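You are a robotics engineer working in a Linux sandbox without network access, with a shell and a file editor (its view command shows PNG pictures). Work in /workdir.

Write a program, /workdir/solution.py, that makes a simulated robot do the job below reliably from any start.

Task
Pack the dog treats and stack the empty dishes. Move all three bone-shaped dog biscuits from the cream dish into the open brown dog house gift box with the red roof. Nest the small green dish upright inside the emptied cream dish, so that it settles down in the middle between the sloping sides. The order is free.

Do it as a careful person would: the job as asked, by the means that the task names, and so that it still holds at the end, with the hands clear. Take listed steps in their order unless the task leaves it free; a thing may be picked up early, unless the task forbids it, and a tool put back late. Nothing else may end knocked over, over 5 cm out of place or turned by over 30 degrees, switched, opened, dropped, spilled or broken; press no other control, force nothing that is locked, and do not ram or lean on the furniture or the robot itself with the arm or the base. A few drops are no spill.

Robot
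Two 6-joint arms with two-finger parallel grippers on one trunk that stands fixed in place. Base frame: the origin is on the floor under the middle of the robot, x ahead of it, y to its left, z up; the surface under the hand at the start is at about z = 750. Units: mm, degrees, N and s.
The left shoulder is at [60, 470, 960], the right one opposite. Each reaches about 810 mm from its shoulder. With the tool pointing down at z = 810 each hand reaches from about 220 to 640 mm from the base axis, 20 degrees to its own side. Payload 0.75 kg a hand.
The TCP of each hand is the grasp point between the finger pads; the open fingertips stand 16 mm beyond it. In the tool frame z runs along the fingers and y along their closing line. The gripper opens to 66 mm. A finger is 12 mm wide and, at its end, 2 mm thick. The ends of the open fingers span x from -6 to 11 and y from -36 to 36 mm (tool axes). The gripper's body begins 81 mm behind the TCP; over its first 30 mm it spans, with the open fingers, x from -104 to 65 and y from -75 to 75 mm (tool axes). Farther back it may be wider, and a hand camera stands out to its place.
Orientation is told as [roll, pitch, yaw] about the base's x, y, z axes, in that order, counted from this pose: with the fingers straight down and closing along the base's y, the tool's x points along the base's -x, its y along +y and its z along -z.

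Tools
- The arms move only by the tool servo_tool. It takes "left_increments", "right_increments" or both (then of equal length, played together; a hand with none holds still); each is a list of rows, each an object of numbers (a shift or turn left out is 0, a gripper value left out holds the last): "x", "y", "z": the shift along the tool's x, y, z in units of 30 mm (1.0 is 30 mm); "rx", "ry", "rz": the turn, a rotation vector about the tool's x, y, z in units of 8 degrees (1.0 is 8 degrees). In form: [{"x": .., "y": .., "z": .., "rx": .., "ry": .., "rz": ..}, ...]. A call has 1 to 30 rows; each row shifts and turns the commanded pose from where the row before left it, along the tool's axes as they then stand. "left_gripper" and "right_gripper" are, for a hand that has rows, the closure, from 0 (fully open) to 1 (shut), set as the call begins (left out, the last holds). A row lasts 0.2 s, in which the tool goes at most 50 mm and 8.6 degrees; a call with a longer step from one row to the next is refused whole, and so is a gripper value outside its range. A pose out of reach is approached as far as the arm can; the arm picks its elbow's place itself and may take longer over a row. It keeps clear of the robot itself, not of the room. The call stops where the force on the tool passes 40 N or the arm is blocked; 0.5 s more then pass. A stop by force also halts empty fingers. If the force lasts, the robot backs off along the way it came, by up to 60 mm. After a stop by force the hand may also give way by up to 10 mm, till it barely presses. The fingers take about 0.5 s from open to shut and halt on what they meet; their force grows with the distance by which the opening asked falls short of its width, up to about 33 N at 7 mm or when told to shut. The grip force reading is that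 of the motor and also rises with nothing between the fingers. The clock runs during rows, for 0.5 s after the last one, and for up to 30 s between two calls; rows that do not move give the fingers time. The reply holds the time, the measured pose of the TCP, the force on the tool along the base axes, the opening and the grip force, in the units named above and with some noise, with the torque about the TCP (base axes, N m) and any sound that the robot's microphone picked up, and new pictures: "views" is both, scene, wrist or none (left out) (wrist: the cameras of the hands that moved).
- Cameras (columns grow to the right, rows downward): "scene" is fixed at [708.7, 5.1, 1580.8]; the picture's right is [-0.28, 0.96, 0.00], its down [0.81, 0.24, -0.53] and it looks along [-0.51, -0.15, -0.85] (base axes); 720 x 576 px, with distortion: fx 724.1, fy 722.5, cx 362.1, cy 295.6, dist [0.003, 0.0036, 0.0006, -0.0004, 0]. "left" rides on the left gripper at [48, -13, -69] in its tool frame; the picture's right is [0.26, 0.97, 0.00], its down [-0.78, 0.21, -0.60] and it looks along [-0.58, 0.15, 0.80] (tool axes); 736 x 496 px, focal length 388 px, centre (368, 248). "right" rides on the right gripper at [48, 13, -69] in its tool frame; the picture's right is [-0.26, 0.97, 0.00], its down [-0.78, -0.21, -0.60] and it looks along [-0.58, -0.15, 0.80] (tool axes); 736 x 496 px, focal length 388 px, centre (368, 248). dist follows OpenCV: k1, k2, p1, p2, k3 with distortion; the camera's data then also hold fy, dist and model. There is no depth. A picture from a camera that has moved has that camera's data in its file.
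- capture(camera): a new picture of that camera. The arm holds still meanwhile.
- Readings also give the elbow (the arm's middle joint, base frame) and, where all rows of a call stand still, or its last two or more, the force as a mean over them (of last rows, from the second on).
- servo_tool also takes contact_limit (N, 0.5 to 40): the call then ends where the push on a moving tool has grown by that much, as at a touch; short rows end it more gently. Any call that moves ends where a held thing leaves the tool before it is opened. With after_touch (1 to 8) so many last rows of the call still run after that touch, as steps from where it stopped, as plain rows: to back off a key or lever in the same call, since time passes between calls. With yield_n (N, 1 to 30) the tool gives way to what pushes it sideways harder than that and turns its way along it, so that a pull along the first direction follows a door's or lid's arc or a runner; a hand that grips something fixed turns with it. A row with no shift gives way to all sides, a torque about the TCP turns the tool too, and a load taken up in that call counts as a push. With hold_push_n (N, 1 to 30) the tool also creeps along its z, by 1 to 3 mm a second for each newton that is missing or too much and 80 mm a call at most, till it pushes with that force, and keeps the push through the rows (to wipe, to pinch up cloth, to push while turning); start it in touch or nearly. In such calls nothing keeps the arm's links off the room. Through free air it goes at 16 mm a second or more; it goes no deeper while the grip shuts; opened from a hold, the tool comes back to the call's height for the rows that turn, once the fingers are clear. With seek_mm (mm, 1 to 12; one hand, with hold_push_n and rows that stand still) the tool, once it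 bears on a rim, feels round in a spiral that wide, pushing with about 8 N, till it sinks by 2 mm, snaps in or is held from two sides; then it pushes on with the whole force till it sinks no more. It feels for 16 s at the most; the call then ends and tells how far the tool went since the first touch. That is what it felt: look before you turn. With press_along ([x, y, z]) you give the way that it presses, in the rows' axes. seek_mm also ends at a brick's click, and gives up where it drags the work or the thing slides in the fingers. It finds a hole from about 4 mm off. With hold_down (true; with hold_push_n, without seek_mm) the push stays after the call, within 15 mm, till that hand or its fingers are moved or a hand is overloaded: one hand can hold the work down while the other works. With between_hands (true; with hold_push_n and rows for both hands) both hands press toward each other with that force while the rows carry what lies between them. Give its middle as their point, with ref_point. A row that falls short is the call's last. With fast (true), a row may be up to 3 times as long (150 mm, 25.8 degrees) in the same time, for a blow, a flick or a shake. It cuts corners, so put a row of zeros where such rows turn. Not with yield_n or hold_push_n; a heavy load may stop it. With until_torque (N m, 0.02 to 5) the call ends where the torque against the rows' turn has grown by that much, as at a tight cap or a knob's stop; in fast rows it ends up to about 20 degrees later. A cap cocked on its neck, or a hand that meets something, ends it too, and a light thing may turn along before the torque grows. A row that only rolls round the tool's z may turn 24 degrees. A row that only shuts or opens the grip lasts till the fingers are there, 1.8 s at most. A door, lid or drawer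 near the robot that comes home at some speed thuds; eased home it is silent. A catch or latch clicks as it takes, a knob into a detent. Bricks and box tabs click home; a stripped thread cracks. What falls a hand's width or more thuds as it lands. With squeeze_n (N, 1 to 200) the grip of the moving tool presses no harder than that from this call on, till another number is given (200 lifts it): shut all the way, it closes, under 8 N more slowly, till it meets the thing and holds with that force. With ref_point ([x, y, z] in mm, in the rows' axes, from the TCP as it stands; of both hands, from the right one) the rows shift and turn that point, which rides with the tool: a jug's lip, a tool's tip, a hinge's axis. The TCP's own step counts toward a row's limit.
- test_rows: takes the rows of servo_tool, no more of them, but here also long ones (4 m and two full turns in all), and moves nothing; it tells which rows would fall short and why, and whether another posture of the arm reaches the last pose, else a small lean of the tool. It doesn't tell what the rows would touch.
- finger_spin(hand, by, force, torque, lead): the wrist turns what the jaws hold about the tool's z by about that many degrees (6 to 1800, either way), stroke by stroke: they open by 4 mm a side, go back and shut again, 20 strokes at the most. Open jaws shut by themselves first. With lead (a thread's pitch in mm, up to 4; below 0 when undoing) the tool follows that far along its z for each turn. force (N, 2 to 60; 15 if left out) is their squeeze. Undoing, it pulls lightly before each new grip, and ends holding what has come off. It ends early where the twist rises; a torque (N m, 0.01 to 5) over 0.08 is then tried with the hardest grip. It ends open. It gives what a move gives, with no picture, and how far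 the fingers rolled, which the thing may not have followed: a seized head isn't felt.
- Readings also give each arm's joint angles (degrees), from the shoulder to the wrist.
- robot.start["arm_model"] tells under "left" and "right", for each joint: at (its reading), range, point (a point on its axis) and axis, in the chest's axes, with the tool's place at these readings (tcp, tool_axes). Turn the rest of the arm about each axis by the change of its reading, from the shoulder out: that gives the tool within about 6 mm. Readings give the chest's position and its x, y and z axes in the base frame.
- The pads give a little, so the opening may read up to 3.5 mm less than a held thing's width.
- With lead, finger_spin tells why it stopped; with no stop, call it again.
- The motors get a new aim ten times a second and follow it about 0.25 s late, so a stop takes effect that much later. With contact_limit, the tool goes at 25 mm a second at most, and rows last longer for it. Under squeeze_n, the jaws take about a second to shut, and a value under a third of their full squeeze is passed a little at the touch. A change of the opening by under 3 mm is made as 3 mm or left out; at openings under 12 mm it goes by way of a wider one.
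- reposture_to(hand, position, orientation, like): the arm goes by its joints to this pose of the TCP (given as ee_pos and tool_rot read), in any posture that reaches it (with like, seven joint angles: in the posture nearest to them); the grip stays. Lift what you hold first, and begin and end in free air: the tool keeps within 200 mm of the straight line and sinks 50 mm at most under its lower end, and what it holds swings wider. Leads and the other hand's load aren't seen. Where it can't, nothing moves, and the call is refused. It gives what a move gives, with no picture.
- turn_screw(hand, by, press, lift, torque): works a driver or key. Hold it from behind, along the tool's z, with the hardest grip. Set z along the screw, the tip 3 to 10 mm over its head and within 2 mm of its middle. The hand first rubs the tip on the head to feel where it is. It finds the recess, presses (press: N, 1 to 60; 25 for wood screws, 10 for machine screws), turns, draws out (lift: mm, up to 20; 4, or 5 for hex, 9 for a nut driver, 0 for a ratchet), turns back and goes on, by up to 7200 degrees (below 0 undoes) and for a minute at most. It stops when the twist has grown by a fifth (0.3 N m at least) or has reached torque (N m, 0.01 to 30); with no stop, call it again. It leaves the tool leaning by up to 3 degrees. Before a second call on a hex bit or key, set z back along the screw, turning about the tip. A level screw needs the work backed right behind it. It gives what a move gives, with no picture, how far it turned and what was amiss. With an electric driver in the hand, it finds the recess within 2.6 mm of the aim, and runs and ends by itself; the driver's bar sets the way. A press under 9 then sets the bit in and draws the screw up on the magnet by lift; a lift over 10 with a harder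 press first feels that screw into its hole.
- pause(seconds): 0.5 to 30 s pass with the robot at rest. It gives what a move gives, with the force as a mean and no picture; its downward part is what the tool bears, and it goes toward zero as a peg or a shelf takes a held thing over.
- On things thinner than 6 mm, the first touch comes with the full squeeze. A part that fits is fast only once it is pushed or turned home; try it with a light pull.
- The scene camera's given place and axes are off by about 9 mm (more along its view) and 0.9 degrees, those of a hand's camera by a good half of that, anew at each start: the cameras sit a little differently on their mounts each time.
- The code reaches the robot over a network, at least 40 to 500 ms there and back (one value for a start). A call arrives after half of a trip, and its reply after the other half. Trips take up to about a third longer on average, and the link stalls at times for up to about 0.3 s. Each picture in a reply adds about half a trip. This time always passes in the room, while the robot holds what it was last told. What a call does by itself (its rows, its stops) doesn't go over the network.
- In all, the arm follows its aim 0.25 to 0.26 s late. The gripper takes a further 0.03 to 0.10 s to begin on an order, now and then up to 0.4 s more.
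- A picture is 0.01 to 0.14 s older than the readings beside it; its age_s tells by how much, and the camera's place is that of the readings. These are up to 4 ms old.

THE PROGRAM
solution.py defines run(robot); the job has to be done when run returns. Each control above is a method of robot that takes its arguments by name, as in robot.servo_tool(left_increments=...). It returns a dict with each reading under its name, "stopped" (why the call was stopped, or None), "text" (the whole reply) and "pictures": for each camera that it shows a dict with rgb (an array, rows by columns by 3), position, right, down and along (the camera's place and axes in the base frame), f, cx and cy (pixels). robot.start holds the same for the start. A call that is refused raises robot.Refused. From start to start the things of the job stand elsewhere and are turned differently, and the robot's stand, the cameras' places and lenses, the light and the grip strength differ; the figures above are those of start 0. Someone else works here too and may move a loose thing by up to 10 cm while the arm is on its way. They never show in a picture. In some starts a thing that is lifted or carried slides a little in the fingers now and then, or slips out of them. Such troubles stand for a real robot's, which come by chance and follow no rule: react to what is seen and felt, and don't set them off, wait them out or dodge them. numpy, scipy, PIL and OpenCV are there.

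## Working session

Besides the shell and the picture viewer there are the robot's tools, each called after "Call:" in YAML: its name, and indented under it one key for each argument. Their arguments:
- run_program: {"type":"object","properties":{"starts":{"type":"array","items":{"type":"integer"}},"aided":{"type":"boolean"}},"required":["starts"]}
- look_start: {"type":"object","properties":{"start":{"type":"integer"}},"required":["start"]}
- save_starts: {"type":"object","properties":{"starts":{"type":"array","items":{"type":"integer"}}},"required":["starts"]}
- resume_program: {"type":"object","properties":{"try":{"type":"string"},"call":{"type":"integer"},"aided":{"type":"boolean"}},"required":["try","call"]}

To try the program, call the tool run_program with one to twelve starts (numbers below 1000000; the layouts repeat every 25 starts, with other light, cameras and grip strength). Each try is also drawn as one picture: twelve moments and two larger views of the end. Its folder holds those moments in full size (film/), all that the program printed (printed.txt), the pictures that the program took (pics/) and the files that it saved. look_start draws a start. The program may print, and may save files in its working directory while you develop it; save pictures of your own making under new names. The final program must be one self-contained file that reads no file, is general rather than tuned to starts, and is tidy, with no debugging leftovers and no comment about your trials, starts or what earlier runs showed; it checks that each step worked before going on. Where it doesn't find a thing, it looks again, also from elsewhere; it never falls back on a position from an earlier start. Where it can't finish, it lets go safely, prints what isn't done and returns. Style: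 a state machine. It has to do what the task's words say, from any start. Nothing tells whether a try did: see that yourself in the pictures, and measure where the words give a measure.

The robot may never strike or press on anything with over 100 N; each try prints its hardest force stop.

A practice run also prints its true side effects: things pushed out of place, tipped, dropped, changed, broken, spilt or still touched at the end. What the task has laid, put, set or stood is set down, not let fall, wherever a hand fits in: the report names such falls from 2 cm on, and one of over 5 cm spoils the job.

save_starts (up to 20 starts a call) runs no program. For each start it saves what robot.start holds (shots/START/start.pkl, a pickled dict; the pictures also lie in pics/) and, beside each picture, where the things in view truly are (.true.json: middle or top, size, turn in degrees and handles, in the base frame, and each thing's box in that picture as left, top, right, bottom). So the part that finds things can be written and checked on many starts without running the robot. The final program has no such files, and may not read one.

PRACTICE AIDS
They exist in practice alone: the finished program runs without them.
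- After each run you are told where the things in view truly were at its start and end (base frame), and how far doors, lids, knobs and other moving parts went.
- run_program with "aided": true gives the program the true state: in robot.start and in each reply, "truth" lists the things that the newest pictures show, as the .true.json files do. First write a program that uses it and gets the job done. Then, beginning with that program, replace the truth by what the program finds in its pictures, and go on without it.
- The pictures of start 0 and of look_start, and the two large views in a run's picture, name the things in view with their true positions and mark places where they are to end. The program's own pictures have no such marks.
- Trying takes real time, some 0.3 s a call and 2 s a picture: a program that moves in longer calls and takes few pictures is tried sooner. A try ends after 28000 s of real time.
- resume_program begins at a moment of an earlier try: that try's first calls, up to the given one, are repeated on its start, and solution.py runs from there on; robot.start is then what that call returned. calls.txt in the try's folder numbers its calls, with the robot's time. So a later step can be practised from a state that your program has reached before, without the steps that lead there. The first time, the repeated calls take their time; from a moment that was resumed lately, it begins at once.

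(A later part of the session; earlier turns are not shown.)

Call:
run_program:
  starts: [611,612,613,614,615,616,617,618,619,620,621,622]

```text
start 611: the program ran to its end; ended at 182 s after 61 calls; force stops 0; side effects: none; picture: runs/027_start611/film.png
truly, at the start (base frame, mm): dog biscuit middle [278.0, 54.0, 761.0], turned -87.0 degrees; dog house gift box middle [435.0, -25.0, 794.0], turned -142.0 degrees; dog biscuit middle [300.0, 50.0, 761.0], turned -94.0 degrees; dog biscuit middle [322.0, 46.0, 761.0], turned -88.0 degrees; bead dish middle [243.0, -220.0, 765.0], turned 127.0 degrees; treat dish middle [300.0, 50.0, 766.0], turned -90.0 degrees; gift box roof middle [448.0, -42.0, 850.0], turned to 200.0 degrees (shut 0.0, open 200.0); white card scrap middle [533.0, -139.0, 750.0], its own corners [[491.0, -85.0, 750.0], [491.0, -193.0, 750.0], [575.0, -194.0, 750.0], [575.0, -86.0, 750.0]], 100% lying open; small acrylic block middle [536.0, -270.0, 762.0], turned -85.0 degrees; stamping platform lid middle [495.0, 290.0, 764.0], turned to -0.3 degrees (shut 0.0, open 180.0); stamping platform middle [499.0, 290.0, 759.0], turned -90.0 degrees; woof word stamp middle [515.0, 285.0, 760.0], turned 90.0 degrees
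truly, at the end (base frame, mm): dog house gift box middle [435.0, -25.0, 794.0], turned -142.0 degrees; bead dish middle [302.0, 42.0, 772.0], turned 59.0 degrees; treat dish middle [300.0, 41.0, 766.0], turned -91.0 degrees; stamp scrubbing pad middle [470.0, -560.0, 757.0], turned -90.0 degrees; stamping platform lid middle [495.0, 290.0, 764.0], turned to -0.3 degrees (shut 0.0, open 180.0); stamping platform middle [499.0, 290.0, 759.0], turned -90.0 degrees; small acrylic block middle [536.0, -270.0, 762.0], turned -85.0 degrees; stamp case lid middle [619.0, -565.0, 766.0], turned to -0.0 degrees (shut 0.0, open 178.0); black ink pad middle [630.0, -353.0, 760.0], turned -109.0 degrees; stamp case middle [617.0, -565.0, 754.0], turned -90.0 degrees; bone stamp middle [640.0, -523.0, 756.0], turned -90.0 degrees; black ink pad lid middle [630.0, -353.0, 755.0], turned -109.0 degrees
truly, parts that move: gift box roof turns from 0 (shut) to 200 (open) degrees: 200 at the start, 200 to 200 on the way, 200 at the end; stamping platform lid turns from 0 (shut) to 180 (open) degrees: -0.3 at the start, -0.3 to -0.3 on the way, -0.3 at the end; stamp case lid turns from 0 (shut) to 178 (open) degrees: -0 at the start, -0 to -0 on the way, -0 at the end
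Done: the biscuits are in the box and the green dish is nested in the cream dish.

start 612: the program ran to its end; ended at 183 s after 64 calls; force stops 0; side effects: none; picture: runs/027_start612/film.png
truly, at the start (base frame, mm): dog biscuit middle [278.0, -46.0, 761.0], turned -87.0 degrees; dog house gift box middle [430.0, -22.0, 794.0], turned -48.0 degrees; dog biscuit middle [300.0, -50.0, 761.0], turned -94.0 degrees; dog biscuit middle [322.0, -54.0, 761.0], turned -88.0 degrees; bead dish middle [322.0, -188.0, 765.0], turned -12.0 degrees; treat dish middle [300.0, -50.0, 766.0], turned -90.0 degrees; gift box roof middle [445.0, -7.0, 850.0], turned to 200.0 degrees (shut 0.0, open 200.0); white card scrap middle [533.0, -239.0, 750.0], its own corners [[491.0, -185.0, 750.0], [491.0, -293.0, 750.0], [575.0, -294.0, 750.0], [575.0, -186.0, 750.0]], 100% lying open; small acrylic block middle [536.0, -370.0, 762.0], turned -85.0 degrees; dog stamp middle [622.0, -351.0, 769.0], turned -90.0 degrees; stamping platform lid middle [495.0, 190.0, 764.0], turned to -0.3 degrees (shut 0.0, open 180.0); large acrylic block middle [623.0, -353.0, 758.0], turned 90.0 degrees; stamping platform middle [499.0, 190.0, 759.0], turned -90.0 degrees; woof word stamp middle [515.0, 185.0, 760.0], turned 90.0 degrees; black ink pad middle [630.0, -453.0, 760.0], turned -109.0 degrees; black ink pad lid middle [630.0, -453.0, 755.0], turned -109.0 degrees
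truly, at the end (base frame, mm): dog house gift box middle [430.0, -22.0, 794.0], turned -48.0 degrees; dog biscuit middle [416.0, -39.0, 764.0], turned -51.0 degrees; dog biscuit middle [416.0, -38.0, 773.0], turned -49.0 degrees; bead dish middle [302.0, -44.0, 772.0], turned -49.0 degrees; treat dish middle [302.0, -43.0, 766.0], turned -90.0 degrees; kraft card middle [450.0, 510.0, 750.0], its own corners [[418.0, 566.0, 750.0], [409.0, 461.0, 750.0], [482.0, 454.0, 750.0], [491.0, 559.0, 750.0]], 100% lying open; cream card middle [440.0, 380.0, 750.0], its own corners [[399.0, 430.0, 750.0], [407.0, 325.0, 750.0], [481.0, 330.0, 750.0], [473.0, 435.0, 750.0]], 100% lying open; small acrylic block middle [536.0, -370.0, 762.0], turned -85.0 degrees; stamp scrubbing pad middle [470.0, -660.0, 757.0], turned -90.0 degrees; blue card blank middle [600.0, 460.0, 750.0], its own corners [[522.0, 562.0, 750.0], [530.0, 352.0, 750.0], [678.0, 358.0, 750.0], [670.0, 568.0, 750.0]], 100% lying open; black ink pad middle [630.0, -453.0, 760.0], turned -109.0 degrees; dog stamp middle [622.0, -351.0, 769.0], turned -90.0 degrees; black ink pad lid middle [630.0, -453.0, 755.0], turned -109.0 degrees; white card scrap middle [533.0, -239.0, 750.0], its own corners [[491.0, -185.0, 750.0], [491.0, -293.0, 750.0], [575.0, -294.0, 750.0], [575.0, -186.0, 750.0]], 100% lying open; large acrylic block middle [623.0, -353.0, 758.0], turned 90.0 degrees; stamping platform lid middle [495.0, 190.0, 764.0], turned to -0.3 degrees (shut 0.0, open 180.0)
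truly, parts that move: gift box roof turns from 0 (shut) to 200 (open) degrees: 200 at the start, 200 to 200 on the way, 200 at the end; stamping platform lid turns from 0 (shut) to 180 (open) degrees: -0.3 at the start, -0.3 to -0.3 on the way, -0.3 at the end
Setback: the green dish is no longer where it was
Done: the biscuits are in the box and the green dish is nested in the cream dish.

start 613: the program ran to its end; ended at 181 s after 64 calls; force stops 0; side effects: none; picture: runs/027_start613/film.png
truly, at the start (base frame, mm): dog biscuit middle [378.0, 4.0, 761.0], turned -87.0 degrees; dog house gift box middle [570.0, 8.0, 794.0], turned -104.0 degrees; dog biscuit middle [400.0, 0.0, 761.0], turned -94.0 degrees; dog biscuit middle [422.0, -4.0, 761.0], turned -88.0 degrees; bead dish middle [401.0, -260.0, 765.0], turned 34.0 degrees; treat dish middle [400.0, 0.0, 766.0], turned -90.0 degrees; gift box roof middle [591.0, 3.0, 850.0], turned to 200.0 degrees (shut 0.0, open 200.0)
truly, at the end (base frame, mm): dog biscuit middle [560.0, 7.0, 755.0], turned 88.0 degrees; dog house gift box middle [568.0, 8.0, 794.0], turned -105.0 degrees; dog biscuit middle [555.0, 12.0, 764.0], turned -105.0 degrees; bead dish middle [399.0, -7.0, 772.0], turned 73.0 degrees; treat dish middle [400.0, -9.0, 766.0], turned -89.0 degrees; stamp scrubbing pad middle [570.0, -610.0, 757.0], turned -90.0 degrees; small acrylic block middle [636.0, -320.0, 762.0], turned -85.0 degrees
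truly, parts that move: gift box roof turns from 0 (shut) to 200 (open) degrees: 200 at the start, 200 to 200 on the way, 200 at the end; stamping platform lid turns from 0 (shut) to 180 (open) degrees: -0.3 at the start, -0.3 to -0.3 on the way, -0.3 at the end
Done: the biscuits are in the box and the green dish is nested in the cream dish.

start 614: the program ran to its end; ended at 162 s after 57 calls; force stops 0; side effects: none; picture: runs/027_start614/film.png
truly, at the start (base frame, mm): dog biscuit middle [328.0, -46.0, 761.0], turned -87.0 degrees; dog house gift box middle [559.0, -33.0, 794.0], turned 20.0 degrees; dog biscuit middle [350.0, -50.0, 761.0], turned -94.0 degrees; dog biscuit middle [372.0, -54.0, 761.0], turned -88.0 degrees; bead dish middle [361.0, -231.0, 765.0], turned -24.0 degrees; treat dish middle [350.0, -50.0, 766.0], turned -90.0 degrees; gift box roof middle [551.0, -13.0, 850.0], turned to 200.0 degrees (shut 0.0, open 200.0); stamping platform lid middle [545.0, 190.0, 764.0], turned to -0.3 degrees (shut 0.0, open 180.0); stamping platform middle [549.0, 190.0, 759.0], turned -90.0 degrees; woof word stamp middle [565.0, 185.0, 760.0], turned 90.0 degrees
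truly, at the end (base frame, mm): dog biscuit middle [545.0, -33.0, 755.0], turned -162.0 degrees; dog house gift box middle [559.0, -33.0, 794.0], turned 21.0 degrees; dog biscuit middle [565.0, -49.0, 755.0], turned -145.0 degrees; dog biscuit middle [584.0, -51.0, 762.0], turned 20.0 degrees; bead dish middle [350.0, -43.0, 772.0], turned -29.0 degrees; treat dish middle [348.0, -45.0, 766.0], turned -90.0 degrees; cream card middle [490.0, 380.0, 750.0], its own corners [[449.0, 430.0, 750.0], [457.0, 325.0, 750.0], [531.0, 330.0, 750.0], [523.0, 435.0, 750.0]], 100% lying open; kraft card middle [500.0, 510.0, 750.0], its own corners [[468.0, 566.0, 750.0], [459.0, 461.0, 750.0], [532.0, 454.0, 750.0], [541.0, 559.0, 750.0]], 100% lying open; stamp scrubbing pad middle [520.0, -660.0, 757.0], turned -90.0 degrees; blue card blank middle [650.0, 460.0, 750.0], its own corners [[572.0, 562.0, 750.0], [580.0, 352.0, 750.0], [728.0, 358.0, 750.0], [720.0, 568.0, 750.0]], 100% lying open; white card scrap middle [583.0, -239.0, 750.0], its own corners [[541.0, -185.0, 750.0], [541.0, -293.0, 750.0], [625.0, -294.0, 750.0], [625.0, -186.0, 750.0]], 100% lying open
truly, parts that move: gift box roof turns from 0 (shut) to 200 (open) degrees: 200 at the start, 200 to 200 on the way, 200 at the end; stamping platform lid turns from 0 (shut) to 180 (open) degrees: -0.3 at the start, -0.3 to -0.3 on the way, -0.3 at the end
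Done: the biscuits are in the box and the green dish is nested in the cream dish.

start 615: the program ran to its end; ended at 180 s after 65 calls; force stops 0; side effects: none; picture: runs/027_start615/film.png
truly, at the start (base frame, mm): dog biscuit middle [328.0, 54.0, 761.0], turned -87.0 degrees; dog house gift box middle [617.0, 138.0, 794.0], turned 97.0 degrees; dog biscuit middle [350.0, 50.0, 761.0], turned -94.0 degrees; dog biscuit middle [372.0, 46.0, 761.0], turned -88.0 degrees; bead dish middle [402.0, -112.0, 765.0], turned -15.0 degrees; treat dish middle [350.0, 50.0, 766.0], turned -90.0 degrees; gift box roof middle [595.0, 136.0, 850.0], turned to 200.0 degrees (shut 0.0, open 200.0); stamping platform lid middle [545.0, 290.0, 764.0], turned to -0.3 degrees (shut 0.0, open 180.0); stamping platform middle [549.0, 290.0, 759.0], turned -90.0 degrees; woof word stamp middle [565.0, 285.0, 760.0], turned 90.0 degrees; white card scrap middle [583.0, -140.0, 750.0], its own corners [[541.0, -85.0, 750.0], [541.0, -193.0, 750.0], [625.0, -194.0, 750.0], [625.0, -86.0, 750.0]], 100% lying open
truly, at the end (base frame, mm): dog biscuit middle [639.0, 141.0, 755.0], turned -66.0 degrees; dog house gift box middle [617.0, 138.0, 794.0], turned 97.0 degrees; bead dish middle [348.0, 49.0, 772.0], turned 5.0 degrees; treat dish middle [348.0, 49.0, 766.0], turned -87.0 degrees; stamp scrubbing pad middle [520.0, -560.0, 757.0], turned -90.0 degrees; stamping platform lid middle [545.0, 290.0, 764.0], turned to -0.3 degrees (shut 0.0, open 180.0); stamping platform middle [549.0, 290.0, 759.0], turned -90.0 degrees; small acrylic block middle [586.0, -270.0, 762.0], turned -85.0 degrees; bowl stamp middle [644.0, -565.0, 756.0], turned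 -90.0 degrees
truly, parts that move: gift box roof turns from 0 (shut) to 200 (open) degrees: 200 at the start, 200 to 200 on the way, 200 at the end; stamping platform lid turns from 0 (shut) to 180 (open) degrees: -0.3 at the start, -0.3 to -0.3 on the way, -0.3 at the end
Setback: the green dish is no longer where it was
Done: the biscuits are in the box and the green dish is nested in the cream dish.

start 616: the program ran to its end; ended at 171 s after 60 calls; force stops 0; side effects: none; picture: runs/027_start616/film.png
truly, at the start (base frame, mm): dog biscuit middle [328.0, 4.0, 761.0], turned -87.0 degrees; dog house gift box middle [518.0, 70.0, 794.0], turned -133.0 degrees; dog biscuit middle [350.0, 0.0, 761.0], turned -94.0 degrees; dog biscuit middle [372.0, -4.0, 761.0], turned -88.0 degrees; bead dish middle [338.0, -177.0, 765.0], turned 122.0 degrees; treat dish middle [350.0, 0.0, 766.0], turned -90.0 degrees; gift box roof middle [533.0, 55.0, 850.0], turned to 200.0 degrees (shut 0.0, open 200.0); stamping platform lid middle [545.0, 240.0, 764.0], turned to -0.3 degrees (shut 0.0, open 180.0); stamping platform middle [549.0, 240.0, 759.0], turned -90.0 degrees; woof word stamp middle [565.0, 235.0, 760.0], turned 90.0 degrees; white card scrap middle [583.0, -189.0, 750.0], its own corners [[541.0, -135.0, 750.0], [541.0, -243.0, 750.0], [625.0, -244.0, 750.0], [625.0, -136.0, 750.0]], 100% lying open; small acrylic block middle [586.0, -320.0, 762.0], turned -85.0 degrees
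truly, at the end (base frame, mm): dog house gift box middle [518.0, 70.0, 794.0], turned -133.0 degrees; dog biscuit middle [499.0, 81.0, 764.0], turned -128.0 degrees; dog biscuit middle [529.0, 62.0, 755.0], turned 47.0 degrees; bead dish middle [351.0, -11.0, 772.0], turned 157.0 degrees; treat dish middle [352.0, -9.0, 766.0], turned -90.0 degrees; stamp scrubbing pad middle [520.0, -610.0, 757.0], turned -90.0 degrees; small acrylic block middle [586.0, -320.0, 762.0], turned -85.0 degrees; stamping platform lid middle [545.0, 240.0, 764.0], turned to -0.3 degrees (shut 0.0, open 180.0); stamping platform middle [549.0, 240.0, 759.0], turned -90.0 degrees; woof word stamp middle [565.0, 235.0, 760.0], turned 90.0 degrees
truly, parts that move: gift box roof turns from 0 (shut) to 200 (open) degrees: 200 at the start, 200 to 200 on the way, 200 at the end; stamping platform lid turns from 0 (shut) to 180 (open) degrees: -0.3 at the start, -0.3 to -0.3 on the way, -0.3 at the end
Done: the biscuits are in the box and the green dish is nested in the cream dish.

start 617: the program ran to its end; ended at 221 s after 75 calls; force stops 0; side effects: none; picture: runs/027_start617/film.png
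truly, at the start (base frame, mm): dog biscuit middle [328.0, 4.0, 761.0], turned -87.0 degrees; dog house gift box middle [505.0, 36.0, 794.0], turned 37.0 degrees; dog biscuit middle [350.0, 0.0, 761.0], turned -94.0 degrees; dog biscuit middle [372.0, -4.0, 761.0], turned -88.0 degrees; bead dish middle [406.0, -233.0, 765.0], turned 47.0 degrees; treat dish middle [350.0, 0.0, 766.0], turned -90.0 degrees; gift box roof middle [492.0, 53.0, 850.0], turned to 200.0 degrees (shut 0.0, open 200.0); stamping platform lid middle [545.0, 240.0, 764.0], turned to -0.3 degrees (shut 0.0, open 180.0); stamping platform middle [549.0, 240.0, 759.0], turned -90.0 degrees; woof word stamp middle [565.0, 235.0, 760.0], turned 90.0 degrees; white card scrap middle [583.0, -190.0, 750.0], its own corners [[541.0, -135.0, 750.0], [541.0, -243.0, 750.0], [625.0, -244.0, 750.0], [625.0, -136.0, 750.0]], 100% lying open; small acrylic block middle [586.0, -320.0, 762.0], turned -85.0 degrees
truly, at the end (base frame, mm): dog biscuit middle [525.0, 38.0, 755.0], turned 179.0 degrees; dog house gift box middle [505.0, 36.0, 794.0], turned 37.0 degrees; dog biscuit middle [510.0, 12.0, 755.0], turned -140.0 degrees; dog biscuit middle [522.0, 11.0, 768.0], turned -143.0 degrees; bead dish middle [351.0, 14.0, 772.0], turned 79.0 degrees; treat dish middle [351.0, 11.0, 766.0], turned -92.0 degrees; cream card middle [490.0, 430.0, 750.0], its own corners [[450.0, 480.0, 750.0], [457.0, 375.0, 750.0], [531.0, 380.0, 750.0], [523.0, 485.0, 750.0]], 100% lying open; kraft card middle [500.0, 560.0, 750.0], its own corners [[468.0, 615.0, 750.0], [459.0, 511.0, 750.0], [532.0, 504.0, 750.0], [542.0, 609.0, 750.0]], 100% lying open; stamp scrubbing pad middle [520.0, -610.0, 757.0], turned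 -90.0 degrees; stamping platform lid middle [545.0, 240.0, 764.0], turned to -0.3 degrees (shut 0.0, open 180.0); stamping platform middle [549.0, 240.0, 759.0], turned -90.0 degrees; woof word stamp middle [565.0, 235.0, 760.0], turned 90.0 degrees
truly, parts that move: gift box roof turns from 0 (shut) to 200 (open) degrees: 200 at the start, 200 to 200 on the way, 200 at the end; stamping platform lid turns from 0 (shut) to 180 (open) degrees: -0.3 at the start, -0.3 to -0.3 on the way, -0.3 at the end
Setback: the biscuit has slid in the fingers
Done: the biscuits are in the box and the green dish is nested in the cream dish.

start 618: the program ran to its end; ended at 484 s after 149 calls; force stops 0; side effects: none; picture: runs/027_start618/film.png
truly, at the start (base frame, mm): dog biscuit middle [328.0, 54.0, 761.0], turned -87.0 degrees; dog house gift box middle [496.0, 3.0, 794.0], turned 37.0 degrees; dog biscuit middle [350.0, 50.0, 761.0], turned -94.0 degrees; dog biscuit middle [372.0, 46.0, 761.0], turned -88.0 degrees; bead dish middle [407.0, -129.0, 765.0], turned 105.0 degrees; treat dish middle [350.0, 50.0, 766.0], turned -90.0 degrees; gift box roof middle [483.0, 20.0, 850.0], turned to 200.0 degrees (shut 0.0, open 200.0); stamping platform lid middle [545.0, 290.0, 764.0], turned to -0.3 degrees (shut 0.0, open 180.0); stamping platform middle [549.0, 290.0, 759.0], turned -90.0 degrees; woof word stamp middle [565.0, 285.0, 760.0], turned 90.0 degrees; white card scrap middle [583.0, -139.0, 750.0], its own corners [[541.0, -85.0, 750.0], [541.0, -193.0, 750.0], [625.0, -194.0, 750.0], [625.0, -86.0, 750.0]], 100% lying open
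truly, at the end (base frame, mm): dog house gift box middle [496.0, 3.0, 794.0], turned 37.0 degrees; dog biscuit middle [517.0, -3.0, 773.0], turned 36.0 degrees; bead dish middle [407.0, -129.0, 765.0], turned 105.0 degrees; treat dish middle [349.0, 53.0, 766.0], turned -93.0 degrees; cream card middle [490.0, 480.0, 750.0], its own corners [[449.0, 530.0, 750.0], [457.0, 425.0, 750.0], [531.0, 430.0, 750.0], [523.0, 535.0, 750.0]], 100% lying open; stamp scrubbing pad middle [520.0, -560.0, 757.0], turned -90.0 degrees; kraft card middle [500.0, 610.0, 750.0], its own corners [[468.0, 666.0, 750.0], [459.0, 561.0, 750.0], [532.0, 554.0, 750.0], [541.0, 659.0, 750.0]], 100% lying open; stamping platform lid middle [545.0, 290.0, 764.0], turned to -0.3 degrees (shut 0.0, open 180.0); stamping platform middle [549.0, 290.0, 759.0], turned -90.0 degrees; woof word stamp middle [565.0, 285.0, 760.0], turned 90.0 degrees; bowl stamp middle [644.0, -565.0, 756.0], turned -90.0 degrees
truly, parts that move: gift box roof turns from 0 (shut) to 200 (open) degrees: 200 at the start, 200 to 200 on the way, 200 at the end; stamping platform lid turns from 0 (shut) to 180 (open) degrees: -0.3 at the start, -0.3 to -0.3 on the way, -0.3 at the end; stamp case lid turns from 0 (shut) to 178 (open) degrees: -0 at the start, -0 to -0 on the way, -0 at the end
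Setback: the cream dish is not where it was expected
Setback: the cream dish is not where it was expected
Setback: the cream dish is not where it was expected
Setback: the cream dish is not where it was expected
Setback: the cream dish is not where it was expected
Not done: the green dish is not nested in the cream dish.

start 619: the program ran to its end; ended at 182 s after 61 calls; force stops 0; side effects: none; picture: runs/027_start619/film.png
truly, at the start (base frame, mm): dog biscuit middle [328.0, 4.0, 761.0], turned -87.0 degrees; dog house gift box middle [489.0, 11.0, 794.0], turned -165.0 degrees; dog biscuit middle [350.0, 0.0, 761.0], turned -94.0 degrees; dog biscuit middle [372.0, -4.0, 761.0], turned -88.0 degrees; bead dish middle [310.0, -150.0, 765.0], turned -67.0 degrees; treat dish middle [350.0, 0.0, 766.0], turned -90.0 degrees; gift box roof middle [494.0, -10.0, 850.0], turned to 200.0 degrees (shut 0.0, open 200.0); white card scrap middle [583.0, -190.0, 750.0], its own corners [[541.0, -135.0, 750.0], [541.0, -243.0, 750.0], [625.0, -244.0, 750.0], [625.0, -136.0, 750.0]], 100% lying open; small acrylic block middle [586.0, -320.0, 762.0], turned -85.0 degrees; dog stamp middle [672.0, -302.0, 769.0], turned -90.0 degrees; large acrylic block middle [673.0, -303.0, 758.0], turned 90.0 degrees; stamping platform lid middle [545.0, 240.0, 764.0], turned to -0.3 degrees (shut 0.0, open 180.0)
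truly, at the end (base frame, mm): dog biscuit middle [488.0, 26.0, 773.0], turned 10.0 degrees; dog house gift box middle [489.0, 11.0, 794.0], turned -165.0 degrees; dog biscuit middle [485.0, 30.0, 755.0], turned 13.0 degrees; dog biscuit middle [488.0, 29.0, 764.0], turned 9.0 degrees; bead dish middle [351.0, -19.0, 772.0], turned -73.0 degrees; treat dish middle [351.0, -15.0, 766.0], turned -90.0 degrees; cream card middle [490.0, 430.0, 750.0], its own corners [[450.0, 480.0, 750.0], [457.0, 375.0, 750.0], [531.0, 380.0, 750.0], [523.0, 485.0, 750.0]], 100% lying open; stamp scrubbing pad middle [520.0, -610.0, 757.0], turned -90.0 degrees; small acrylic block middle [586.0, -320.0, 762.0], turned -85.0 degrees; stamping platform lid middle [545.0, 240.0, 764.0], turned to -0.3 degrees (shut 0.0, open 180.0); stamping platform middle [549.0, 240.0, 759.0], turned -90.0 degrees; woof word stamp middle [565.0, 235.0, 760.0], turned 90.0 degrees
truly, parts that move: gift box roof turns from 0 (shut) to 200 (open) degrees: 200 at the start, 200 to 200 on the way, 200 at the end; stamping platform lid turns from 0 (shut) to 180 (open) degrees: -0.3 at the start, -0.3 to -0.3 on the way, -0.3 at the end
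Done: the biscuits are in the box and the green dish is nested in the cream dish.

start 620: the program ran to its end; ended at 169 s after 61 calls; force stops 0; side effects: none; picture: runs/027_start620/film.png
truly, at the start (base frame, mm): dog biscuit middle [328.0, 4.0, 761.0], turned -87.0 degrees; dog house gift box middle [504.0, -68.0, 794.0], turned -6.0 degrees; dog biscuit middle [350.0, 0.0, 761.0], turned -94.0 degrees; dog biscuit middle [372.0, -4.0, 761.0], turned -88.0 degrees; bead dish middle [359.0, -269.0, 765.0], turned 116.0 degrees; treat dish middle [350.0, 0.0, 766.0], turned -90.0 degrees; gift box roof middle [506.0, -46.0, 850.0], turned to 200.0 degrees (shut 0.0, open 200.0); stamping platform lid middle [545.0, 240.0, 764.0], turned to -0.3 degrees (shut 0.0, open 180.0); stamping platform middle [549.0, 240.0, 759.0], turned -90.0 degrees
truly, at the end (base frame, mm): dog biscuit middle [500.0, -85.0, 755.0], turned 172.0 degrees; dog house gift box middle [504.0, -67.0, 794.0], turned -5.0 degrees; dog biscuit middle [502.0, -81.0, 764.0], turned 171.0 degrees; dog biscuit middle [502.0, -87.0, 773.0], turned 173.0 degrees; bead dish middle [347.0, 15.0, 772.0], turned 162.0 degrees; treat dish middle [348.0, 15.0, 766.0], turned -88.0 degrees; cream card middle [490.0, 430.0, 750.0], its own corners [[450.0, 480.0, 750.0], [457.0, 375.0, 750.0], [531.0, 380.0, 750.0], [523.0, 485.0, 750.0]], 100% lying open; kraft card middle [500.0, 560.0, 750.0], its own corners [[468.0, 615.0, 750.0], [459.0, 511.0, 750.0], [532.0, 504.0, 750.0], [542.0, 609.0, 750.0]], 100% lying open; stamp scrubbing pad middle [520.0, -610.0, 757.0], turned -90.0 degrees; small acrylic block middle [586.0, -320.0, 762.0], turned -85.0 degrees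; stamping platform lid middle [545.0, 240.0, 764.0], turned to -0.3 degrees (shut 0.0, open 180.0); stamping platform middle [549.0, 240.0, 759.0], turned -90.0 degrees; woof word stamp middle [565.0, 235.0, 760.0], turned 90.0 degrees
truly, parts that move: gift box roof turns from 0 (shut) to 200 (open) degrees: 200 at the start, 200 to 200 on the way, 200 at the end; stamping platform lid turns from 0 (shut) to 180 (open) degrees: -0.3 at the start, -0.3 to -0.3 on the way, -0.3 at the end
Done: the biscuits are in the box and the green dish is nested in the cream dish.

start 621: the program ran to its end; ended at 180 s after 65 calls; force stops 0; side effects: none; picture: runs/027_start621/film.png
truly, at the start (base frame, mm): dog biscuit middle [278.0, 54.0, 761.0], turned -87.0 degrees; dog house gift box middle [507.0, 86.0, 794.0], turned -36.0 degrees; dog biscuit middle [300.0, 50.0, 761.0], turned -94.0 degrees; dog biscuit middle [322.0, 46.0, 761.0], turned -88.0 degrees; bead dish middle [285.0, -95.0, 765.0], turned -108.0 degrees; treat dish middle [300.0, 50.0, 766.0], turned -90.0 degrees; gift box roof middle [520.0, 103.0, 850.0], turned to 200.0 degrees (shut 0.0, open 200.0); white card scrap middle [533.0, -139.0, 750.0], its own corners [[491.0, -85.0, 750.0], [491.0, -193.0, 750.0], [575.0, -194.0, 750.0], [575.0, -86.0, 750.0]], 100% lying open; small acrylic block middle [536.0, -270.0, 762.0], turned -85.0 degrees; stamping platform lid middle [495.0, 290.0, 764.0], turned to -0.3 degrees (shut 0.0, open 180.0); stamping platform middle [499.0, 290.0, 759.0], turned -90.0 degrees; woof word stamp middle [515.0, 285.0, 760.0], turned 90.0 degrees; dog stamp middle [622.0, -251.0, 769.0], turned -90.0 degrees; large acrylic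 block middle [623.0, -253.0, 758.0], turned 90.0 degrees
truly, at the end (base frame, mm): dog biscuit middle [501.0, 64.0, 755.0], turned -37.0 degrees; dog house gift box middle [507.0, 86.0, 794.0], turned -36.0 degrees; dog biscuit middle [502.0, 67.0, 764.0], turned 146.0 degrees; dog biscuit middle [502.0, 67.0, 773.0], turned -36.0 degrees; bead dish middle [302.0, 39.0, 772.0], turned -108.0 degrees; treat dish middle [301.0, 44.0, 766.0], turned -90.0 degrees; stamp scrubbing pad middle [470.0, -560.0, 757.0], turned -90.0 degrees; stamping platform lid middle [495.0, 290.0, 764.0], turned to -0.3 degrees (shut 0.0, open 180.0); stamping platform middle [499.0, 290.0, 759.0], turned -90.0 degrees; small acrylic block middle [536.0, -270.0, 762.0], turned -85.0 degrees; stamp case lid middle [619.0, -565.0, 766.0], turned to -0.0 degrees (shut 0.0, open 178.0); black ink pad middle [630.0, -353.0, 760.0], turned -109.0 degrees; stamp case middle [617.0, -565.0, 754.0], turned -90.0 degrees; bone stamp middle [640.0, -523.0, 756.0], turned -90.0 degrees; gift box roof middle [520.0, 103.0, 850.0], turned to 200.0 degrees (shut 0.0, open 200.0)
truly, parts that move: gift box roof turns from 0 (shut) to 200 (open) degrees: 200 at the start, 200 to 200 on the way, 200 at the end; stamping platform lid turns from 0 (shut) to 180 (open) degrees: -0.3 at the start, -0.3 to -0.3 on the way, -0.3 at the end; stamp case lid turns from 0 (shut) to 178 (open) degrees: -0 at the start, -0 to -0 on the way, -0 at the end
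Setback: the green dish is no longer where it was
Done: the biscuits are in the box and the green dish is nested in the cream dish.

start 622: the program ran to its end; ended at 351 s after 111 calls; force stops 0; side effects: none; picture: runs/027_start622/film.png
truly, at the start (base frame, mm): dog biscuit middle [328.0, 54.0, 761.0], turned -87.0 degrees; dog house gift box middle [580.0, 118.0, 794.0], turned 23.0 degrees; dog biscuit middle [350.0, 50.0, 761.0], turned -94.0 degrees; dog biscuit middle [372.0, 46.0, 761.0], turned -88.0 degrees; bead dish middle [329.0, -162.0, 765.0], turned 95.0 degrees; treat dish middle [350.0, 50.0, 766.0], turned -90.0 degrees; gift box roof middle [571.0, 138.0, 850.0], turned to 200.0 degrees (shut 0.0, open 200.0); stamping platform lid middle [545.0, 290.0, 764.0], turned to -0.3 degrees (shut 0.0, open 180.0); stamping platform middle [549.0, 290.0, 759.0], turned -90.0 degrees; white card scrap middle [583.0, -140.0, 750.0], its own corners [[541.0, -85.0, 750.0], [541.0, -193.0, 750.0], [625.0, -194.0, 750.0], [625.0, -86.0, 750.0]], 100% lying open; woof word stamp middle [565.0, 285.0, 760.0], turned 90.0 degrees; small acrylic block middle [586.0, -270.0, 762.0], turned -85.0 degrees; cream card middle [490.0, 480.0, 750.0], its own corners [[450.0, 530.0, 750.0], [457.0, 425.0, 750.0], [531.0, 430.0, 750.0], [523.0, 535.0, 750.0]], 100% lying open; dog stamp middle [672.0, -252.0, 769.0], turned -90.0 degrees
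truly, at the end (base frame, mm): dog house gift box middle [580.0, 118.0, 794.0], turned 23.0 degrees; dog biscuit middle [590.0, 103.0, 773.0], turned 22.0 degrees; bead dish middle [351.0, 42.0, 772.0], turned 101.0 degrees; treat dish middle [350.0, 42.0, 766.0], turned -90.0 degrees; cream card middle [490.0, 480.0, 750.0], its own corners [[450.0, 530.0, 750.0], [457.0, 425.0, 750.0], [531.0, 430.0, 750.0], [523.0, 535.0, 750.0]], 100% lying open; stamp scrubbing pad middle [520.0, -560.0, 757.0], turned -90.0 degrees; kraft card middle [500.0, 610.0, 750.0], its own corners [[468.0, 665.0, 750.0], [459.0, 561.0, 750.0], [532.0, 554.0, 750.0], [542.0, 659.0, 750.0]], 100% lying open; stamping platform lid middle [545.0, 290.0, 764.0], turned to -0.3 degrees (shut 0.0, open 180.0); stamping platform middle [549.0, 290.0, 759.0], turned -90.0 degrees; woof word stamp middle [565.0, 285.0, 760.0], turned 90.0 degrees; small acrylic block middle [586.0, -270.0, 762.0], turned -85.0 degrees; gift box roof middle [571.0, 138.0, 850.0], turned to 200.0 degrees (shut 0.0, open 200.0)
truly, parts that move: gift box roof turns from 0 (shut) to 200 (open) degrees: 200 at the start, 200 to 200 on the way, 200 at the end; stamping platform lid turns from 0 (shut) to 180 (open) degrees: -0.3 at the start, -0.3 to -0.3 on the way, -0.3 at the end
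Setback: the cream dish is no longer where it was
Setback: the cream dish is no longer where it was
Setback: the cream dish is no longer where it was
Done: the biscuits are in the box and the green dish is nested in the cream dish.
```

View /workdir/runs/027_start618/film.png

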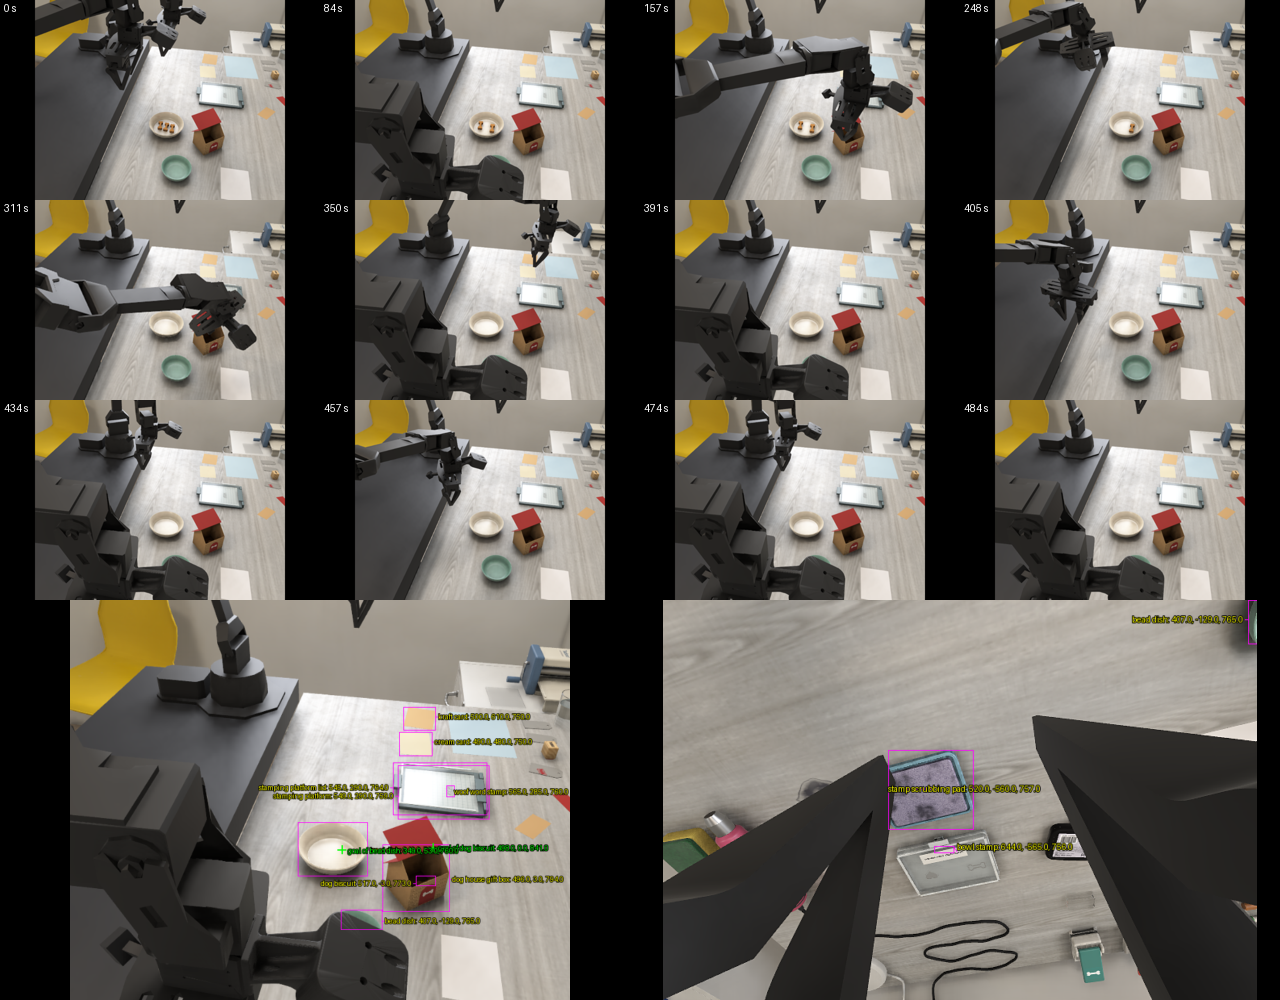

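```bash
cd /workdir && ls src dev && cat build.sh && wc -l src/* && cat runs/027_start618/calls.txt | cut -c1-150 | head -160; ls runs/027_start618/pics | grep png | tr '\n' ' '
```

```text
dev:
arm0.py
around.sh
cal_b.py
cal_d.py
cal_f.py
cal_j.py
cal_p.py
collect.py
data.py
debug_tail.py
dish.sh
e1.py
e2.py
e3.py
e4.py
ed.py
exp_base.py
fault.py
final_v1.py
final_v2.py
final_v3.py
force.py
kin.py
lib.py
mont.py
mounts.pkl
offset.py
sets.py
show.py
stats.py
t_again.py
t_cream.py
t_end.py
t_final.py
t_force.py
t_held.py
t_lean.py
t_light.py
t_meas.py
t_meas2.py
t_meas3.py
t_meas4.py
t_meas5.py
t_nest.py
t_plan.py
t_regrip.py
t_rest.py
t_rim.py
t_scene.py
t_set.py
t_set2.py
t_show.py
t_start.py
t_tmp.py
t_wrist.py
util.py
v0.py
x.py
x1.py
x2.py

src:
10_base.py
20_vision.py
25_things.py
30_arm.py
40_plan.py
45_table.py
48_hand.py
50_job.py
#!/bin/sh
cd /workdir
cat src/*.py > solution.py
[ "$1" = dev ] && cat dev/debug_tail.py >> solution.py
[ -n "$2" ] && cat "$2" >> solution.py
python3 -c "import ast;ast.parse(open('solution.py').read())" && wc -l solution.py
  142 src/10_base.py
  218 src/20_vision.py
  263 src/25_things.py
  188 src/30_arm.py
  202 src/40_plan.py
  120 src/45_table.py
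  194 src/48_hand.py
  342 src/50_job.py
 1669 total
1 5.0 s servo_tool
2 7.9 s servo_tool
3 15.3 s servo_tool
4 19.5 s servo_tool
5 26.7 s servo_tool
6 28.4 s servo_tool
7 28.5 s capture
8 36.5 s servo_tool
9 38.5 s servo_tool
10 42.8 s servo_tool
11 44.7 s servo_tool
12 46.1 s servo_tool
13 49.0 s servo_tool
14 51.0 s servo_tool
15 57.9 s servo_tool
16 64.5 s servo_tool
17 67.0 s servo_tool
18 68.1 s servo_tool
19 69.2 s servo_tool
20 70.8 s servo_tool
21 73.7 s servo_tool
22 78.2 s servo_tool
23 84.0 s servo_tool
24 84.1 s capture
25 90.6 s servo_tool
26 93.5 s servo_tool
27 99.3 s servo_tool
28 99.4 s capture
29 105.9 s servo_tool
30 108.3 s servo_tool
31 111.9 s servo_tool
32 114.3 s servo_tool
33 118.8 s servo_tool
34 122.9 s servo_tool
35 125.2 s servo_tool
36 127.8 s servo_tool
37 132.6 s servo_tool
38 137.0 s servo_tool
39 140.2 s servo_tool
40 142.6 s servo_tool
41 146.1 s servo_tool
42 149.8 s servo_tool
43 153.5 s servo_tool
44 157.3 s servo_tool
45 160.9 s servo_tool
46 163.3 s servo_tool
47 165.7 s servo_tool
48 173.3 s servo_tool
49 175.6 s servo_tool
50 179.8 s servo_tool
51 181.1 s servo_tool
52 182.7 s servo_tool
53 183.8 s servo_tool
54 186.8 s servo_tool
55 188.7 s servo_tool
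56 195.6 s servo_tool
57 202.1 s servo_tool
58 203.1 s servo_tool
59 205.3 s servo_tool
60 206.4 s servo_tool
61 207.6 s servo_tool
62 209.1 s servo_tool
63 211.9 s servo_tool
64 214.2 s servo_tool
65 216.8 s servo_tool
66 219.5 s servo_tool
67 221.9 s servo_tool
68 225.7 s servo_tool
69 228.1 s servo_tool
70 231.2 s servo_tool
71 235.1 s servo_tool
72 237.4 s servo_tool
73 240.8 s servo_tool
74 245.7 s servo_tool
75 248.3 s servo_tool
76 251.9 s servo_tool
77 255.6 s servo_tool
78 259.6 s servo_tool
79 263.7 s servo_tool
80 266.3 s servo_tool
81 268.6 s servo_tool
82 271.2 s servo_tool
83 274.0 s servo_tool
84 274.1 s capture
85 282.0 s servo_tool
86 283.9 s servo_tool
87 287.3 s servo_tool
88 288.3 s servo_tool
89 289.6 s servo_tool
90 291.2 s servo_tool
91 292.5 s servo_tool
92 295.5 s servo_tool
93 297.5 s servo_tool
94 304.3 s servo_tool
95 310.9 s servo_tool
96 311.6 s servo_tool
97 314.1 s servo_tool
98 315.2 s servo_tool
99 316.3 s servo_tool
100 317.7 s servo_tool
101 320.7 s servo_tool
102 325.6 s servo_tool
103 325.6 s capture
104 330.6 s servo_tool
105 332.8 s servo_tool
106 335.0 s servo_tool
107 337.2 s servo_tool
108 340.9 s servo_tool
109 343.4 s servo_tool
110 346.4 s servo_tool
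111 350.3 s servo_tool
112 352.7 s servo_tool
113 356.1 s servo_tool
114 361.0 s servo_tool
115 363.5 s servo_tool
116 367.0 s servo_tool
117 370.7 s servo_tool
118 374.7 s servo_tool
119 378.8 s servo_tool
120 381.5 s servo_tool
121 385.9 s servo_tool
122 391.0 s servo_tool
123 391.1 s capture
124 397.0 s servo_tool
125 399.4 s servo_tool
126 402.0 s servo_tool
127 405.1 s servo_tool
128 408.5 s servo_tool
129 413.8 s servo_tool
130 417.3 s servo_tool
131 420.8 s servo_tool
132 425.2 s servo_tool
133 429.7 s servo_tool
134 433.7 s servo_tool
135 437.9 s servo_tool
136 441.1 s servo_tool
137 445.7 s servo_tool
138 451.1 s servo_tool
139 451.2 s capture
140 457.4 s servo_tool
141 459.5 s servo_tool
142 463.1 s servo_tool
143 465.2 s servo_tool
144 469.8 s servo_tool
145 473.8 s servo_tool
146 476.2 s servo_tool
147 478.7 s servo_tool
148 483.5 s servo_tool
149 483.6 s capture
000_left.png 000_right.png 000_scene.png 003_right.png 003_scene.png 006_right.png 006_scene.png 010_scene.png 013_right.png 013_scene.png 014_right.png 019_right.png 023_right.png 025_right.png 030_right.png 031_right.png 031_scene.png 034_scene.png 035_right.png 035_scene.png 036_right.png 036_scene.png 039_scene.png 040_right.png 040_scene.png 041_right.png 041_scene.png 042_right.png 042_scene.png 043_right.png 043_scene.png 045_left.png 045_scene.png 046_left.png 046_scene.png 047_left.png 047_scene.png 049_right.png 049_scene.png 050_right.png 050_scene.png 051_right.png 051_scene.png 053_left.png 053_scene.png 055_right.png 055_scene.png 056_right.png 056_scene.png 057_right.png 057_scene.png 058_right.png 058_scene.png 060_right.png 062_right.png 063_right.png 068_right.png 072_right.png 073_right.png 077_right.png 078_right.png 078_scene.png 079_right.png 079_scene.png 080_right.png 080_scene.png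 081_right.png 081_scene.png 082_right.png 082_scene.png 083_right.png 083_scene.png 085_left.png 085_scene.png 086_left.png 086_scene.png 088_right.png 088_scene.png 089_right.png 089_scene.png 090_right.png 090_scene.png 092_left.png 092_scene.png 094_right.png 094_scene.png 095_right.png 095_scene.png 096_right.png 096_scene.png 098_scene.png 100_right.png 101_right.png 102_right.png 103_right.png 108_right.png 112_right.png 113_right.png 117_right.png 119_scene.png 120_right.png 120_scene.png 121_right.png 121_scene.png 122_right.png 122_scene.png 123_right.png 123_scene.png 124_right.png 124_scene.png 125_right.png 125_scene.png 127_left.png 127_scene.png 128_left.png 128_scene.png 130_right.png 130_scene.png 131_right.png 131_scene.png 132_right.png 132_scene.png 134_left.png 134_scene.png 136_right.png 136_scene.png 137_right.png 137_scene.png 139_scene.png 140_right.png 140_scene.png 141_right.png 141_scene.png 142_right.png 142_scene.png 143_right.png 143_scene.png 144_right.png 144_scene.png 146_left.png 146_scene.png 148_right.png 148_scene.png 150_left.png 150_scene.png 152_right.png 152_scene.png 153_right.png 153_scene.png 155_scene.png 156_right.png 156_scene.png 157_right.png 157_scene.png 158_right.png 158_scene.png 159_right.png 159_scene.png 161_left.png 161_scene.png 162_left.png 162_scene.png 163_left.png 163_scene.png 165_scene.png 
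```

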